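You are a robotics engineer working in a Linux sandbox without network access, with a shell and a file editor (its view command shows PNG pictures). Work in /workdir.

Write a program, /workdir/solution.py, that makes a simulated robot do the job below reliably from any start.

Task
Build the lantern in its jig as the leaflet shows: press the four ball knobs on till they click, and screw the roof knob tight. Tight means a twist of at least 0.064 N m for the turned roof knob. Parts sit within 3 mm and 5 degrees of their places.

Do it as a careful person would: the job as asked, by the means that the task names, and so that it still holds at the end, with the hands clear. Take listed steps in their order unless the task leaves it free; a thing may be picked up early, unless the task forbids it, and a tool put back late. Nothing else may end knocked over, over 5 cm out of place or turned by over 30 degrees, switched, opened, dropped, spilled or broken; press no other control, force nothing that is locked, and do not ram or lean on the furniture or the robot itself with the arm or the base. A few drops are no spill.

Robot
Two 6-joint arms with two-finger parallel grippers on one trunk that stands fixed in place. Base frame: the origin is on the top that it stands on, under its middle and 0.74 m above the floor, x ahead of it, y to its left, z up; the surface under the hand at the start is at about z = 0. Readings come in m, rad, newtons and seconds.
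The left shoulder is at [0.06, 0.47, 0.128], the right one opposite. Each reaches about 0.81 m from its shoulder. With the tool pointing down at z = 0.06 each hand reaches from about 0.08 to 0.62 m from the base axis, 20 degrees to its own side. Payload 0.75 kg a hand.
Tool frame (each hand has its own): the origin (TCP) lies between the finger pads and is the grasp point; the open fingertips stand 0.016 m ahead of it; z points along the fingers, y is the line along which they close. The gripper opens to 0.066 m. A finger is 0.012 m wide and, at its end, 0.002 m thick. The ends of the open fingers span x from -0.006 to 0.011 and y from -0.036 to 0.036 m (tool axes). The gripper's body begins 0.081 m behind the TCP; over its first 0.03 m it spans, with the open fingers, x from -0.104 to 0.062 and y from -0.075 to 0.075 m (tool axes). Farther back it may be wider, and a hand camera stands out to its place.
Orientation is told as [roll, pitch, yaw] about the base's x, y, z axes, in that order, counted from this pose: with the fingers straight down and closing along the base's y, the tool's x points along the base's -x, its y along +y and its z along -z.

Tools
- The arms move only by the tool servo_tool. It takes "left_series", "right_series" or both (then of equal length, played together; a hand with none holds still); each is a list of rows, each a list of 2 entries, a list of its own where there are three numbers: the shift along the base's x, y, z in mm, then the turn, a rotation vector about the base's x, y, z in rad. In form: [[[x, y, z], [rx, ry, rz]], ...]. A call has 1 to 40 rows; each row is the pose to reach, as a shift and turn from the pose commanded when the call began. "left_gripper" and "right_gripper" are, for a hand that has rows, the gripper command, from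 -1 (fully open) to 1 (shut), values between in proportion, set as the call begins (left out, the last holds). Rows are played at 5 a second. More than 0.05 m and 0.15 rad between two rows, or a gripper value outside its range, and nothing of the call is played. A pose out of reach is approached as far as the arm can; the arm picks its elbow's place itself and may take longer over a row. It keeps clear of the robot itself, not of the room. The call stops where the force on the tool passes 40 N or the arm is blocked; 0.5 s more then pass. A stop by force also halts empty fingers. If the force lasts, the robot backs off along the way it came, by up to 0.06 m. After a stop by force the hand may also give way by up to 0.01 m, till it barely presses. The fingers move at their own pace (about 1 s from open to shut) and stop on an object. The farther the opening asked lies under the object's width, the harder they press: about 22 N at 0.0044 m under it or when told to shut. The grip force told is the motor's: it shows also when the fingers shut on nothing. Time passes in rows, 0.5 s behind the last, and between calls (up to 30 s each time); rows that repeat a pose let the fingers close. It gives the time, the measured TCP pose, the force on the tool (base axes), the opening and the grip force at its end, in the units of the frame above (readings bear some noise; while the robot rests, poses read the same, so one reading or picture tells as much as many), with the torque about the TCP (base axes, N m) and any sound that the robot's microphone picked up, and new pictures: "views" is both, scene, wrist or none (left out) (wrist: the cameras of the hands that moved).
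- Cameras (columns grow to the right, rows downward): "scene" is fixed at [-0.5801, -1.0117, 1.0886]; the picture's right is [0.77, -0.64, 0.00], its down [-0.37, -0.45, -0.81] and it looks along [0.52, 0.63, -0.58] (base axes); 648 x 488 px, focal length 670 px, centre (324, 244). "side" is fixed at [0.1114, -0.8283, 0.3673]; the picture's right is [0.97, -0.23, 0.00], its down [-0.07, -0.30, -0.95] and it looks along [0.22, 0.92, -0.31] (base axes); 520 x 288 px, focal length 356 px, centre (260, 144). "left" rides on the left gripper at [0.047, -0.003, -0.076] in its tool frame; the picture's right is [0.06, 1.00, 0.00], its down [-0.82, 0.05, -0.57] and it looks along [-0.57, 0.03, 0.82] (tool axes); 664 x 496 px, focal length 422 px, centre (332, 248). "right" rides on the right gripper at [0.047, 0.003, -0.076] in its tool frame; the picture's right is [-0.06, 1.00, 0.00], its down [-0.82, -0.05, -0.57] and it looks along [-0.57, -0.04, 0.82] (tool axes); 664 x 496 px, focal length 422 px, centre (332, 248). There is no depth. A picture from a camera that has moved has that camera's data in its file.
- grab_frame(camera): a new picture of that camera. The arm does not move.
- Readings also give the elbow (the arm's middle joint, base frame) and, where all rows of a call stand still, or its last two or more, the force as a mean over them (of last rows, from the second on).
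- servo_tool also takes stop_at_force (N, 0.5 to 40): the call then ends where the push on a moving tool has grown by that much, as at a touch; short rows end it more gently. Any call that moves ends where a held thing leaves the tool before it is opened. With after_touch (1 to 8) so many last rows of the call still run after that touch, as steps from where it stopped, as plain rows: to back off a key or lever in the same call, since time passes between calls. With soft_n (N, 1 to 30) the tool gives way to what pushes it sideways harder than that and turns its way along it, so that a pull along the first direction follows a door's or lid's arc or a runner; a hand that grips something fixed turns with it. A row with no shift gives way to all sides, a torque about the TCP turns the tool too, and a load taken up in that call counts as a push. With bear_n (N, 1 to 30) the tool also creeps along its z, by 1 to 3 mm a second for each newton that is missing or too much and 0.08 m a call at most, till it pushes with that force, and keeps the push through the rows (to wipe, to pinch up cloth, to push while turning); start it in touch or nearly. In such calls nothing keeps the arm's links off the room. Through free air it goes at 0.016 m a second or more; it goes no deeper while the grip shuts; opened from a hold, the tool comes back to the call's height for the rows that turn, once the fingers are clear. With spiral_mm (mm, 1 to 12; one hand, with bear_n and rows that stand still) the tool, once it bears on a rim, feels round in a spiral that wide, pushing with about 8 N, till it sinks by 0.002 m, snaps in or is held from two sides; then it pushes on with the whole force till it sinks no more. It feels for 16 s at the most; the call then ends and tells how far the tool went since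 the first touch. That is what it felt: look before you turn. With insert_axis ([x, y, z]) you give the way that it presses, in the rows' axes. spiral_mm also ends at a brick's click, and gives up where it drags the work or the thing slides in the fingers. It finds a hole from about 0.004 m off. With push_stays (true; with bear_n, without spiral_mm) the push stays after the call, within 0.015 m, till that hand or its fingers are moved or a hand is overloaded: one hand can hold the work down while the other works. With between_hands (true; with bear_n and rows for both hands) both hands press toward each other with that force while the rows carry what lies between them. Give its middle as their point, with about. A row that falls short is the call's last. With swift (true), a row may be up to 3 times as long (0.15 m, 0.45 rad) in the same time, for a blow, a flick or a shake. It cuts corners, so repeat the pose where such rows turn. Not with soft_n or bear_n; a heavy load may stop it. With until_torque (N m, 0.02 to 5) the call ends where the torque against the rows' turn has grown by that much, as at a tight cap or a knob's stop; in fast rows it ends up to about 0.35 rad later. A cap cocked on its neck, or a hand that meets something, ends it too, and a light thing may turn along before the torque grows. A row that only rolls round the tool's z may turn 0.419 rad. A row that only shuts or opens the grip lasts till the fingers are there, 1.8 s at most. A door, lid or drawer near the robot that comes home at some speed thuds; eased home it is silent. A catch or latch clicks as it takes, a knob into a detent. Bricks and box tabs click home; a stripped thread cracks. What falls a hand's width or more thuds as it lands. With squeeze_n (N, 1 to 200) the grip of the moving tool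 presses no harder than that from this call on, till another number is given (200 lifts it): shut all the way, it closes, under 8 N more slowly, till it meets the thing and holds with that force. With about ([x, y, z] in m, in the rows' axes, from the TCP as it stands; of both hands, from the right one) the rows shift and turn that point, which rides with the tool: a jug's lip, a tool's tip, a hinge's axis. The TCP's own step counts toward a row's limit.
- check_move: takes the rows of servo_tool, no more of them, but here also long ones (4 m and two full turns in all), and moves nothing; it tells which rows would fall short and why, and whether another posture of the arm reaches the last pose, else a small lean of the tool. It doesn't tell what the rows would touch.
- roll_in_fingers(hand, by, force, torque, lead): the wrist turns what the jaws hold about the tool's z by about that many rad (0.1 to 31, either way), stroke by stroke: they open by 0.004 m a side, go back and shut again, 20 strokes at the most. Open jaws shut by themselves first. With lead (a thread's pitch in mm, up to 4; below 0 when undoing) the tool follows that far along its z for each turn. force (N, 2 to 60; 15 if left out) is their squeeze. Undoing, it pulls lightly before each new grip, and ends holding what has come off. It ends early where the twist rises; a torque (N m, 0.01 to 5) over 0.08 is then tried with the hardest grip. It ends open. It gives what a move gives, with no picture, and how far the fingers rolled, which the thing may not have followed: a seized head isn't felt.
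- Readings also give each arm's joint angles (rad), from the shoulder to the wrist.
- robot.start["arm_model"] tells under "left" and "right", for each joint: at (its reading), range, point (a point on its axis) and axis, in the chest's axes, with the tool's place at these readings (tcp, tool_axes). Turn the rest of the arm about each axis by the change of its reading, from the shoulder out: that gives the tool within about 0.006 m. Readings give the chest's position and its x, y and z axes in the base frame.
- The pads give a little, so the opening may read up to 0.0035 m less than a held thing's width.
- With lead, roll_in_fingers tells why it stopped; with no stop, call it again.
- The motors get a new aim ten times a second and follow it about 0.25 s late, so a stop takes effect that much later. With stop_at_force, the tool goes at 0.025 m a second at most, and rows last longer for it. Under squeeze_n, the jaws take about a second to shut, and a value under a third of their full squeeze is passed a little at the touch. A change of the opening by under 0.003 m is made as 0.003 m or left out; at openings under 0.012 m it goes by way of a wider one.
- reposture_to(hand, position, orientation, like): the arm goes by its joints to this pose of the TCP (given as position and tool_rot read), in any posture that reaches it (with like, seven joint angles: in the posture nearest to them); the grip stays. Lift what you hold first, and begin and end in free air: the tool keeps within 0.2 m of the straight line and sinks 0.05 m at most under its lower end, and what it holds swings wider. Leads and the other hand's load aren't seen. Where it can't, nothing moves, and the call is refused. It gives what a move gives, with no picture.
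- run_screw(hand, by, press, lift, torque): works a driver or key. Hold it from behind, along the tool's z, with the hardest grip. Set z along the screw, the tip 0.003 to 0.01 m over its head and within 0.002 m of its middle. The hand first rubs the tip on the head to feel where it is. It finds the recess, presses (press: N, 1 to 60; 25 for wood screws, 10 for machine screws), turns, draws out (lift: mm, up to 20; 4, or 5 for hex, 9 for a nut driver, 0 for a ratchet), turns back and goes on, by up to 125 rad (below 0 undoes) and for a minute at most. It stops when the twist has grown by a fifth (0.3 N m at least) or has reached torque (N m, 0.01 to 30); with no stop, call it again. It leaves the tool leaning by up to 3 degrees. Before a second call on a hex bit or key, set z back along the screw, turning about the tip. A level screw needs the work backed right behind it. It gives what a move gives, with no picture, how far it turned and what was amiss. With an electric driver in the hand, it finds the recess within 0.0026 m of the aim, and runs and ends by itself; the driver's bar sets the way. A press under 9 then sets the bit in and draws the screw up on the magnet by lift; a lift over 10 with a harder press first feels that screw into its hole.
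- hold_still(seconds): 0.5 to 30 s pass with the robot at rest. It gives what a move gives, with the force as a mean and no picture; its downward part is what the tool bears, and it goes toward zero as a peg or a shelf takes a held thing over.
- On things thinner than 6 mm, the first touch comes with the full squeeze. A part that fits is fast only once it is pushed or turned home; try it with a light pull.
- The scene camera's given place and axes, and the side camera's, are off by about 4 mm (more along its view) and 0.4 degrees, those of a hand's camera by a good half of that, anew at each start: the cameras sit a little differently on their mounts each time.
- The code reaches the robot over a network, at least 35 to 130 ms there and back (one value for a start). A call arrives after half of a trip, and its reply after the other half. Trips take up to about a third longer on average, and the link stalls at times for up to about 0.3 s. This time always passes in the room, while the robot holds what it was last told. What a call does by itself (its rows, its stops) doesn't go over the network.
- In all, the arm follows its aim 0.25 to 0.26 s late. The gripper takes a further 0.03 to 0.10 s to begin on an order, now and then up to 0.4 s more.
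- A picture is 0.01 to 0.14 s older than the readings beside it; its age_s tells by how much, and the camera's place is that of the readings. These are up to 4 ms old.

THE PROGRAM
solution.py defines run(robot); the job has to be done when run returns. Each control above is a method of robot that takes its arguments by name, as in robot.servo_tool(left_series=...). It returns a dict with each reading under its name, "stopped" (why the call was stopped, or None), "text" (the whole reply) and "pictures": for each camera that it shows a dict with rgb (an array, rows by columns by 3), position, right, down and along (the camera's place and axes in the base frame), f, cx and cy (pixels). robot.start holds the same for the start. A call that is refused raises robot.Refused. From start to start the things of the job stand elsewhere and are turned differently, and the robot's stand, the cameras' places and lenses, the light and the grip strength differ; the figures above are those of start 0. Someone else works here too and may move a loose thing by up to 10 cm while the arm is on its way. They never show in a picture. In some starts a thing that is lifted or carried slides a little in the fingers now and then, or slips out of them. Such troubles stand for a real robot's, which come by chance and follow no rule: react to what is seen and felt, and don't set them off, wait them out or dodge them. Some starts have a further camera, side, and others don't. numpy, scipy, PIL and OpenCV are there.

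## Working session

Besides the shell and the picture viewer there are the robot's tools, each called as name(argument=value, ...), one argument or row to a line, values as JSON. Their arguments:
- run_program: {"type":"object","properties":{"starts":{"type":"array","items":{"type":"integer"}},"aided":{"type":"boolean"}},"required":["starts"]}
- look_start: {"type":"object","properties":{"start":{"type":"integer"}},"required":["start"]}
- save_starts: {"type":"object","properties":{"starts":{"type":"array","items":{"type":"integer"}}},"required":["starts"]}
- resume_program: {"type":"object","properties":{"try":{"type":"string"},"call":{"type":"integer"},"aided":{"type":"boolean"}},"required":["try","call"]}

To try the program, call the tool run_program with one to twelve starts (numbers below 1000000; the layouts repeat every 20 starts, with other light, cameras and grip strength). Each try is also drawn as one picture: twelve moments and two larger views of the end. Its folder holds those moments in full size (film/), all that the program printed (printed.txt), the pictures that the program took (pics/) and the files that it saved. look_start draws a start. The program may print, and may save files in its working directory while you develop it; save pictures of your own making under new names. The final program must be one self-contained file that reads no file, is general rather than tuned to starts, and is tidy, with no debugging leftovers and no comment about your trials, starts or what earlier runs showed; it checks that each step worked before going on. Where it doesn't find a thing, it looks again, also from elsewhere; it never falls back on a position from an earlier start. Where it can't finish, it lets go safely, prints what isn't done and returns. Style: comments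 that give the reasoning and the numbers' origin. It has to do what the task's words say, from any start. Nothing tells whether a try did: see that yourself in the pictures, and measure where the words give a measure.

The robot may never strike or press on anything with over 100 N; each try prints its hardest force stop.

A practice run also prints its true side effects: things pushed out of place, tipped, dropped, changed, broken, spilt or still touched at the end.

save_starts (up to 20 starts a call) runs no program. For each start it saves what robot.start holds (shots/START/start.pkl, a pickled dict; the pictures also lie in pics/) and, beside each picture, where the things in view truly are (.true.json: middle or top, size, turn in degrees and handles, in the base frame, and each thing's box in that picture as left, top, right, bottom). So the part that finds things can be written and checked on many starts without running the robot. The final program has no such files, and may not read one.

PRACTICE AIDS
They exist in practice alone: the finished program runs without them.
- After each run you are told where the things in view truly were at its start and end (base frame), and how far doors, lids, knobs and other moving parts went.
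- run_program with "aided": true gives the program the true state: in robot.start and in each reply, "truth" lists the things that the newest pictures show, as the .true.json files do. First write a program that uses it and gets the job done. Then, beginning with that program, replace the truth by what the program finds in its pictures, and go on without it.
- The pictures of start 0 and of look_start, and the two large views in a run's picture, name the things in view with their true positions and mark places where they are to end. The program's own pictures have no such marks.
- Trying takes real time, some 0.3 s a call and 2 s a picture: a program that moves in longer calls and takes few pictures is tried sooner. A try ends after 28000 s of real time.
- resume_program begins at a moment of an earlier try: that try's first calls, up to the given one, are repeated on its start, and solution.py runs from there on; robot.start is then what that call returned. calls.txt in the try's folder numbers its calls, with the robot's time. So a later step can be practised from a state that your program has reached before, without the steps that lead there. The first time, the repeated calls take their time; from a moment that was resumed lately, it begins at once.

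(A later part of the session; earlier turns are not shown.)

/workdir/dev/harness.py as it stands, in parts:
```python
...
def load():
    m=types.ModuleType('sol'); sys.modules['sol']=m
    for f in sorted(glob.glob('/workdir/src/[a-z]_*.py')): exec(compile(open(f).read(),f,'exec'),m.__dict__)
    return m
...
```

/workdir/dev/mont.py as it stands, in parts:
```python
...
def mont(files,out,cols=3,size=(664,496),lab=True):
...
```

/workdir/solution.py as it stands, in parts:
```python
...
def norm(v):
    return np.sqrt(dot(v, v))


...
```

run_program(
  starts=[7002,7004,7006,7009,7011,7013,7016,7018],
)

```text
start 7002: the program ran to its end; ended at 1740 s after 836 calls; force stops 0; side effects: none; picture: runs/028_start7002/film.png
truly, at the start (base frame, m): corner post middle [0.247, 0.165, 0.083], turned -90.0 degrees; cross panel middle [0.247, 0.285, 0.064], turned -90.0 degrees; corner post middle [0.309, 0.165, 0.083], turned -90.0 degrees; cross panel middle [0.309, 0.285, 0.064], turned -90.0 degrees; corner post middle [0.371, 0.165, 0.083], turned -90.0 degrees; cross panel middle [0.371, 0.285, 0.064], turned -90.0 degrees; corner post middle [0.433, 0.165, 0.083], turned -90.0 degrees; cross panel middle [0.433, 0.285, 0.064], turned -90.0 degrees; pillar candle middle [0.502, -0.079, 0.033], turned -147.0 degrees; square top frame middle [0.3, -0.19, 0.017], turned -90.0 degrees; tin roof middle [0.481, -0.262, 0.035], turned 74.0 degrees; ball knob middle [0.337, -0.422, 0.01], turned -8.0 degrees; ball knob middle [0.211, 0.033, 0.01], turned 1.0 degrees; ball knob middle [0.175, -0.314, 0.01], turned 85.0 degrees; ball knob middle [0.096, -0.036, 0.01], turned -155.0 degrees; turned roof knob middle [0.517, 0.066, 0.022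], turned 132.0 degrees
truly, at the end (base frame, m): corner post middle [0.375, -0.046, 0.089], turned -90.0 degrees; cross panel middle [0.263, 0.01, 0.085], turned -90.0 degrees; corner post middle [0.264, 0.067, 0.089], turned -90.0 degrees; cross panel middle [0.32, 0.067, 0.085], turned -1.0 degrees; corner post middle [0.376, 0.066, 0.089], turned -90.0 degrees; cross panel middle [0.375, 0.01, 0.085], turned -90.0 degrees; corner post middle [0.263, -0.045, 0.089], turned -90.0 degrees; cross panel middle [0.319, -0.046, 0.085], turned 0.0 degrees; pillar candle middle [0.319, 0.009, 0.052], turned -130.0 degrees; square top frame middle [0.319, 0.01, 0.151], turned 180.0 degrees; tin roof middle [0.32, 0.011, 0.183], turned 90.0 degrees; ball knob middle [0.263, -0.045, 0.166], turned 152.0 degrees; ball knob middle [0.264, 0.067, 0.166], turned -22.0 degrees; ball knob middle [0.375, -0.046, 0.166], turned -79.0 degrees; ball knob middle [0.376, 0.066, 0.166], turned -65.0 degrees; turned roof knob middle [0.32, 0.011, 0.23], turned 150.0 degrees
The lantern is built, and its roof knob is tight.

start 7004: the program ran to its end; ended at 1852 s after 839 calls; force stops 0; side effects: none; picture: runs/028_start7004/film.png
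truly, at the start (base frame, m): corner post middle [0.247, 0.115, 0.083], turned -90.0 degrees; cross panel middle [0.247, 0.235, 0.064], turned -90.0 degrees; corner post middle [0.309, 0.115, 0.083], turned -90.0 degrees; cross panel middle [0.309, 0.235, 0.064], turned -90.0 degrees; corner post middle [0.371, 0.115, 0.083], turned -90.0 degrees; cross panel middle [0.371, 0.235, 0.064], turned -90.0 degrees; corner post middle [0.433, 0.115, 0.083], turned -90.0 degrees; cross panel middle [0.433, 0.235, 0.064], turned -90.0 degrees; pillar candle middle [0.384, 0.358, 0.033], turned -44.0 degrees; square top frame middle [0.3, -0.24, 0.017], turned -90.0 degrees; tin roof middle [0.473, -0.263, 0.035], turned 136.0 degrees; ball knob middle [0.19, -0.467, 0.01], turned 8.0 degrees; ball knob middle [0.18, -0.277, 0.01], turned -139.0 degrees; ball knob middle [0.456, -0.391, 0.01], turned -132.0 degrees; ball knob middle [0.243, -0.37, 0.01], turned -96.0 degrees; turned roof knob middle [0.473, -0.1, 0.022], turned -67.0 degrees
truly, at the end (base frame, m): corner post middle [0.376, -0.097, 0.089], turned -90.0 degrees; cross panel middle [0.319, -0.097, 0.085], turned 179.0 degrees; corner post middle [0.264, -0.096, 0.089], turned 180.0 degrees; cross panel middle [0.264, -0.04, 0.085], turned -91.0 degrees; corner post middle [0.376, 0.015, 0.089], turned -90.0 degrees; cross panel middle [0.32, 0.015, 0.085], turned -1.0 degrees; corner post middle [0.264, 0.016, 0.089], turned -90.0 degrees; cross panel middle [0.376, -0.041, 0.085], turned -91.0 degrees; pillar candle middle [0.319, -0.041, 0.052], turned 10.0 degrees; square top frame middle [0.32, -0.041, 0.151], turned 180.0 degrees; tin roof middle [0.32, -0.041, 0.183], turned -92.0 degrees;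 ball knob middle [0.376, 0.015, 0.166], turned -172.0 degrees; ball knob middle [0.376, -0.097, 0.166], turned 23.0 degrees; ball knob middle [0.264, -0.096, 0.166], turned 11.0 degrees; ball knob middle [0.264, 0.016, 0.166], turned 85.0 degrees; turned roof knob middle [0.32, -0.041, 0.23], turned -123.0 degrees
The lantern is built, and its roof knob is tight.

start 7006: the program ran to its end; ended at 1570 s after 709 calls; force stops 0; side effects: none; picture: runs/028_start7006/film.png
truly, at the start (base frame, m): corner post middle [0.197, 0.265, 0.083], turned -90.0 degrees; cross panel middle [0.197, 0.385, 0.064], turned -90.0 degrees; corner post middle [0.259, 0.265, 0.083], turned -90.0 degrees; cross panel middle [0.259, 0.385, 0.064], turned -90.0 degrees; corner post middle [0.321, 0.265, 0.083], turned -90.0 degrees; cross panel middle [0.321, 0.385, 0.064], turned -90.0 degrees; corner post middle [0.383, 0.265, 0.083], turned -90.0 degrees; cross panel middle [0.383, 0.385, 0.064], turned -90.0 degrees; pillar candle middle [0.077, 0.15, 0.033], turned 135.0 degrees; square top frame middle [0.25, -0.09, 0.017], turned -90.0 degrees; tin roof middle [0.445, -0.095, 0.035], turned -94.0 degrees; ball knob middle [0.307, -0.284, 0.01], turned 69.0 degrees; ball knob middle [0.113, -0.153, 0.01], turned 133.0 degrees; ball knob middle [0.504, 0.054, 0.01], turned -3.0 degrees; ball knob middle [0.297, -0.222, 0.01], turned 35.0 degrees; turned roof knob middle [0.425, 0.121, 0.022], turned -42.0 degrees
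truly, at the end (base frame, m): corner post middle [0.326, 0.166, 0.089], turned 180.0 degrees; cross panel middle [0.27, 0.166, 0.085], turned 179.0 degrees; corner post middle [0.214, 0.167, 0.089], turned -90.0 degrees; cross panel middle [0.213, 0.111, 0.085], turned -91.0 degrees; corner post middle [0.213, 0.055, 0.089], turned -90.0 degrees; cross panel middle [0.325, 0.11, 0.085], turned -91.0 degrees; corner post middle [0.325, 0.054, 0.089], turned -90.0 degrees; cross panel middle [0.269, 0.054, 0.085], turned -1.0 degrees; pillar candle middle [0.269, 0.112, 0.052], turned 24.0 degrees; square top frame middle [0.269, 0.111, 0.151], turned -91.0 degrees; tin roof middle [0.269, 0.111, 0.183], turned -2.0 degrees; ball knob middle [0.325, 0.054, 0.166], turned 176.0 degrees; ball knob middle [0.326, 0.166, 0.166], turned -155.0 degrees; ball knob middle [0.214, 0.167, 0.166], turned -59.0 degrees; ball knob middle [0.213, 0.055, 0.166], turned 161.0 degrees; turned roof knob middle [0.269, 0.111, 0.23], turned -7.0 degrees
The lantern is built, and its roof knob is tight.

start 7009: the program ran to its end; ended at 1710 s after 833 calls; force stops 0; side effects: none; picture: runs/028_start7009/film.png
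truly, at the start (base frame, m): corner post middle [0.247, 0.115, 0.083], turned -90.0 degrees; cross panel middle [0.247, 0.235, 0.064], turned -90.0 degrees; corner post middle [0.309, 0.115, 0.083], turned -90.0 degrees; cross panel middle [0.309, 0.235, 0.064], turned -90.0 degrees; corner post middle [0.371, 0.115, 0.083], turned -90.0 degrees; cross panel middle [0.371, 0.235, 0.064], turned -90.0 degrees; corner post middle [0.433, 0.115, 0.083], turned -90.0 degrees; cross panel middle [0.433, 0.235, 0.064], turned -90.0 degrees; pillar candle middle [0.501, -0.129, 0.033], turned -178.0 degrees; square top frame middle [0.3, -0.24, 0.017], turned -90.0 degrees; tin roof middle [0.54, -0.347, 0.035], turned -85.0 degrees; ball knob middle [0.467, -0.244, 0.01], turned -51.0 degrees; ball knob middle [0.336, -0.365, 0.01], turned -86.0 degrees; ball knob middle [0.229, -0.376, 0.01], turned -46.0 degrees; ball knob middle [0.425, -0.374, 0.01], turned -132.0 degrees; turned roof knob middle [0.168, -0.092, 0.022], turned 5.0 degrees
truly, at the end (base frame, m): corner post middle [0.375, -0.097, 0.089], turned -90.0 degrees; cross panel middle [0.32, -0.097, 0.085], turned 180.0 degrees; corner post middle [0.263, -0.096, 0.089], turned 179.0 degrees; cross panel middle [0.263, -0.04, 0.085], turned -90.0 degrees; corner post middle [0.376, 0.015, 0.089], turned -90.0 degrees; cross panel middle [0.32, 0.016, 0.085], turned 0.0 degrees; corner post middle [0.264, 0.016, 0.089], turned -90.0 degrees; cross panel middle [0.376, -0.041, 0.085], turned -90.0 degrees; pillar candle middle [0.32, -0.04, 0.052], turned -160.0 degrees; square top frame middle [0.32, -0.041, 0.151], turned 180.0 degrees; tin roof middle [0.319, -0.04, 0.183], turned -90.0 degrees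; ball knob middle [0.375, -0.097, 0.166], turned 57.0 degrees; ball knob middle [0.263, -0.097, 0.166], turned 93.0 degrees; ball knob middle [0.264, 0.016, 0.166], turned 135.0 degrees; ball knob middle [0.376, 0.015, 0.166], turned 174.0 degrees; turned roof knob middle [0.319, -0.04, 0.23], turned 41.0 degrees
The lantern is built, and its roof knob is tight.

start 7011: the program ran to its end; ended at 1672 s after 757 calls; force stops 0; side effects: none; picture: runs/028_start7011/film.png
truly, at the start (base frame, m): corner post middle [0.247, 0.165, 0.083], turned -90.0 degrees; cross panel middle [0.247, 0.285, 0.064], turned -90.0 degrees; corner post middle [0.309, 0.165, 0.083], turned -90.0 degrees; cross panel middle [0.309, 0.285, 0.064], turned -90.0 degrees; corner post middle [0.371, 0.165, 0.083], turned -90.0 degrees; cross panel middle [0.371, 0.285, 0.064], turned -90.0 degrees; corner post middle [0.433, 0.165, 0.083], turned -90.0 degrees; cross panel middle [0.433, 0.285, 0.064], turned -90.0 degrees; pillar candle middle [0.539, 0.261, 0.033], turned 35.0 degrees; square top frame middle [0.3, -0.19, 0.017], turned -90.0 degrees; tin roof middle [0.453, -0.154, 0.035], turned 156.0 degrees; ball knob middle [0.508, -0.245, 0.01], turned -110.0 degrees; ball knob middle [0.281, -0.333, 0.01], turned -119.0 degrees; ball knob middle [0.37, -0.326, 0.01], turned 21.0 degrees; ball knob middle [0.418, -0.318, 0.01], turned 80.0 degrees; turned roof knob middle [0.475, 0.096, 0.022], turned 84.0 degrees
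truly, at the end (base frame, m): corner post middle [0.264, -0.046, 0.089], turned -180.0 degrees; cross panel middle [0.264, 0.011, 0.085], turned -91.0 degrees; corner post middle [0.264, 0.066, 0.089], turned -90.0 degrees; corner post middle [0.376, 0.066, 0.089], turned -91.0 degrees; cross panel middle [0.376, 0.009, 0.085], turned -90.0 degrees; corner post middle [0.376, -0.046, 0.089], turned -90.0 degrees; cross panel middle [0.319, -0.046, 0.085], turned -1.0 degrees; pillar candle middle [0.32, 0.011, 0.052], turned -1.0 degrees; square top frame middle [0.32, 0.01, 0.151], turned 179.0 degrees; tin roof middle [0.32, 0.01, 0.183], turned -92.0 degrees; ball knob middle [0.264, -0.046, 0.166], turned -127.0 degrees; ball knob middle [0.376, -0.046, 0.166], turned 150.0 degrees; ball knob middle [0.264, 0.066, 0.166], turned -34.0 degrees; ball knob middle [0.376, 0.066, 0.166], turned 26.0 degrees; turned roof knob middle [0.32, 0.01, 0.23], turned 118.0 degrees; snowman figure middle [0.24, -0.48, 0.028], turned -90.0 degrees
The lantern is built, and its roof knob is tight.

start 7013: the program ran to its end; ended at 1640 s after 786 calls; force stops 0; side effects: none; picture: runs/028_start7013/film.png
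truly, at the start (base frame, m): corner post middle [0.247, 0.115, 0.083], turned -90.0 degrees; cross panel middle [0.247, 0.235, 0.064], turned -90.0 degrees; corner post middle [0.309, 0.115, 0.083], turned -90.0 degrees; cross panel middle [0.309, 0.235, 0.064], turned -90.0 degrees; corner post middle [0.371, 0.115, 0.083], turned -90.0 degrees; cross panel middle [0.371, 0.235, 0.064], turned -90.0 degrees; corner post middle [0.433, 0.115, 0.083], turned -90.0 degrees; cross panel middle [0.433, 0.235, 0.064], turned -90.0 degrees; pillar candle middle [0.499, 0.048, 0.033], turned -81.0 degrees; square top frame middle [0.3, -0.24, 0.017], turned -90.0 degrees; tin roof middle [0.536, -0.371, 0.035], turned 81.0 degrees; ball knob middle [0.179, -0.27, 0.01], turned -117.0 degrees; ball knob middle [0.089, -0.262, 0.01], turned 54.0 degrees; ball knob middle [0.52, -0.258, 0.01], turned -91.0 degrees; ball knob middle [0.485, -0.13, 0.01], turned 121.0 degrees; turned roof knob middle [0.185, -0.133, 0.022], turned 129.0 degrees
truly, at the end (base frame, m): corner post middle [0.375, -0.096, 0.089], turned -90.0 degrees; cross panel middle [0.319, -0.096, 0.085], turned 180.0 degrees; corner post middle [0.263, -0.096, 0.089], turned 180.0 degrees; cross panel middle [0.263, -0.04, 0.085], turned -90.0 degrees; corner post middle [0.375, 0.016, 0.089], turned -90.0 degrees; cross panel middle [0.32, 0.016, 0.085], turned 0.0 degrees; corner post middle [0.263, 0.016, 0.089], turned 180.0 degrees; cross panel middle [0.376, -0.04, 0.085], turned -90.0 degrees; pillar candle middle [0.319, -0.04, 0.052], turned -135.0 degrees; square top frame middle [0.319, -0.04, 0.151], turned 180.0 degrees; tin roof middle [0.319, -0.04, 0.183], turned 88.0 degrees; ball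 knob middle [0.375, 0.016, 0.166], turned 81.0 degrees; ball knob middle [0.263, 0.016, 0.166], turned 179.0 degrees; ball knob middle [0.375, -0.096, 0.166], turned -3.0 degrees; ball knob middle [0.263, -0.096, 0.166], turned 156.0 degrees; turned roof knob middle [0.319, -0.04, 0.23], turned -178.0 degrees
The lantern is built, and its roof knob is tight.

start 7016: the program ran to its end; ended at 1775 s after 797 calls; force stops 0; side effects: none; picture: runs/028_start7016/film.png
truly, at the start (base frame, m): corner post middle [0.247, 0.165, 0.083], turned -90.0 degrees; cross panel middle [0.247, 0.285, 0.064], turned -90.0 degrees; corner post middle [0.309, 0.165, 0.083], turned -90.0 degrees; cross panel middle [0.309, 0.285, 0.064], turned -90.0 degrees; corner post middle [0.371, 0.165, 0.083], turned -90.0 degrees; cross panel middle [0.371, 0.285, 0.064], turned -90.0 degrees; corner post middle [0.433, 0.165, 0.083], turned -90.0 degrees; cross panel middle [0.433, 0.285, 0.064], turned -90.0 degrees; pillar candle middle [0.17, 0.09, 0.033], turned -38.0 degrees; square top frame middle [0.3, -0.19, 0.017], turned -90.0 degrees; tin roof middle [0.471, -0.182, 0.035], turned 100.0 degrees; ball knob middle [0.294, -0.399, 0.01], turned 180.0 degrees; ball knob middle [0.082, -0.06, 0.01], turned 110.0 degrees; ball knob middle [0.383, -0.315, 0.01], turned 72.0 degrees; ball knob middle [0.452, 0.056, 0.01], turned 109.0 degrees; turned roof knob middle [0.53, 0.034, 0.022], turned 15.0 degrees
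truly, at the end (base frame, m): corner post middle [0.375, -0.046, 0.089], turned -90.0 degrees; cross panel middle [0.263, 0.01, 0.085], turned -90.0 degrees; corner post middle [0.263, 0.066, 0.089], turned -90.0 degrees; cross panel middle [0.319, 0.066, 0.085], turned 0.0 degrees; corner post middle [0.375, 0.066, 0.089], turned -90.0 degrees; cross panel middle [0.375, 0.009, 0.085], turned -90.0 degrees; corner post middle [0.263, -0.046, 0.089], turned -90.0 degrees; cross panel middle [0.319, -0.046, 0.085], turned 0.0 degrees; pillar candle middle [0.319, 0.011, 0.052], turned -111.0 degrees; square top frame middle [0.319, 0.01, 0.151], turned 180.0 degrees; tin roof middle [0.319, 0.011, 0.183], turned 90.0 degrees; ball knob middle [0.263, -0.046, 0.166], turned 18.0 degrees; ball knob middle [0.263, 0.066, 0.166], turned -141.0 degrees; ball knob middle [0.375, -0.046, 0.166], turned -144.0 degrees; ball knob middle [0.375, 0.066, 0.166], turned -160.0 degrees; turned roof knob middle [0.319, 0.011, 0.23], turned 16.0 degrees
The lantern is built, and its roof knob is tight.

start 7018: the program ran to its end; ended at 1706 s after 759 calls; force stops 0; side effects: none; picture: runs/028_start7018/film.png
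truly, at the start (base frame, m): corner post middle [0.247, 0.165, 0.083], turned -90.0 degrees; cross panel middle [0.247, 0.285, 0.064], turned -90.0 degrees; corner post middle [0.309, 0.165, 0.083], turned -90.0 degrees; cross panel middle [0.309, 0.285, 0.064], turned -90.0 degrees; corner post middle [0.371, 0.165, 0.083], turned -90.0 degrees; cross panel middle [0.371, 0.285, 0.064], turned -90.0 degrees; corner post middle [0.433, 0.165, 0.083], turned -90.0 degrees; cross panel middle [0.433, 0.285, 0.064], turned -90.0 degrees; pillar candle middle [0.169, 0.017, 0.033], turned 4.0 degrees; square top frame middle [0.3, -0.19, 0.017], turned -90.0 degrees; tin roof middle [0.504, -0.236, 0.035], turned -12.0 degrees; ball knob middle [0.342, -0.316, 0.01], turned -79.0 degrees; ball knob middle [0.104, -0.24, 0.01], turned -152.0 degrees; ball knob middle [0.397, -0.412, 0.01], turned -11.0 degrees; ball knob middle [0.273, -0.427, 0.01], turned -165.0 degrees; turned roof knob middle [0.471, 0.05, 0.022], turned 62.0 degrees
truly, at the end (base frame, m): corner post middle [0.376, -0.047, 0.089], turned -90.0 degrees; cross panel middle [0.264, 0.01, 0.085], turned -91.0 degrees; corner post middle [0.264, 0.066, 0.089], turned -90.0 degrees; cross panel middle [0.32, 0.066, 0.085], turned 0.0 degrees; corner post middle [0.376, 0.065, 0.089], turned -90.0 degrees; cross panel middle [0.376, 0.009, 0.085], turned -90.0 degrees; corner post middle [0.264, -0.046, 0.089], turned -90.0 degrees; cross panel middle [0.319, -0.046, 0.085], turned -1.0 degrees; pillar candle middle [0.32, 0.009, 0.052], turned 59.0 degrees; square top frame middle [0.32, 0.01, 0.151], turned 179.0 degrees; tin roof middle [0.32, 0.009, 0.183], turned -2.0 degrees; ball knob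 middle [0.376, 0.065, 0.166], turned 47.0 degrees; ball knob middle [0.376, -0.047, 0.166], turned 62.0 degrees; ball knob middle [0.264, -0.046, 0.166], turned -65.0 degrees; ball knob middle [0.264, 0.066, 0.166], turned 32.0 degrees; turned roof knob middle [0.32, 0.009, 0.23], turned 115.0 degrees
The lantern is built, and its roof knob is tight.
```

```bash
cd /workdir && cmp solution.py bak/solution027.py && cmp solution.py runs/028_start7011/solution.py && echo "final file = tried file"; python3 - <<'E'
import json,glob,os,sys,numpy as np
sys.path.insert(0,'dev'); from mont import mont
d='runs/028_start7011'; c=np.array([.32,.066,.085]); out=[]
for f in glob.glob(d+'/pics/*.json'):
    n=int(os.path.basename(f).split('_')[0]); j=json.load(open(f)); v=c-j['position']; r=np.linalg.norm(v)
    if -v[1]/r>.55 and v@j['along']/r>.87: out.append((n,f[:-4]+'png'))
fs=[f for n,f in sorted(out)[-2:]]+[sorted(glob.glob(d+'/film/*.png'))[-1]]; print(fs)
mont(fs,'v/a.jpg',3,(560,418))
E
```

```text
final file = tried file
['runs/028_start7011/pics/653_left.png', 'runs/028_start7011/pics/658_left.png', 'runs/028_start7011/film/11_1672s.png']
```

View /workdir/v/a.jpg

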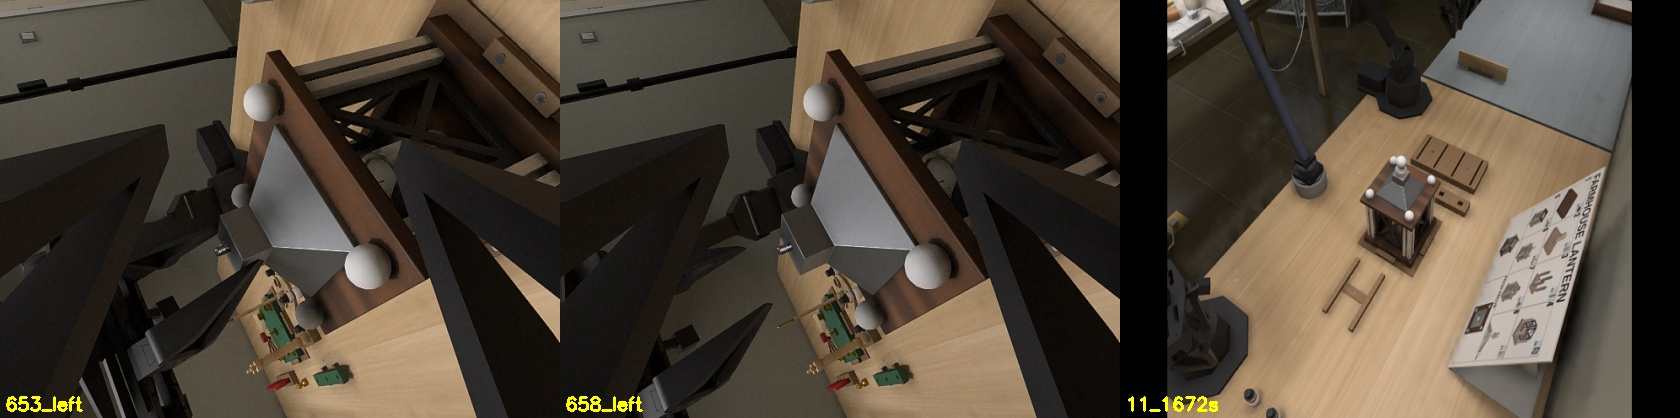

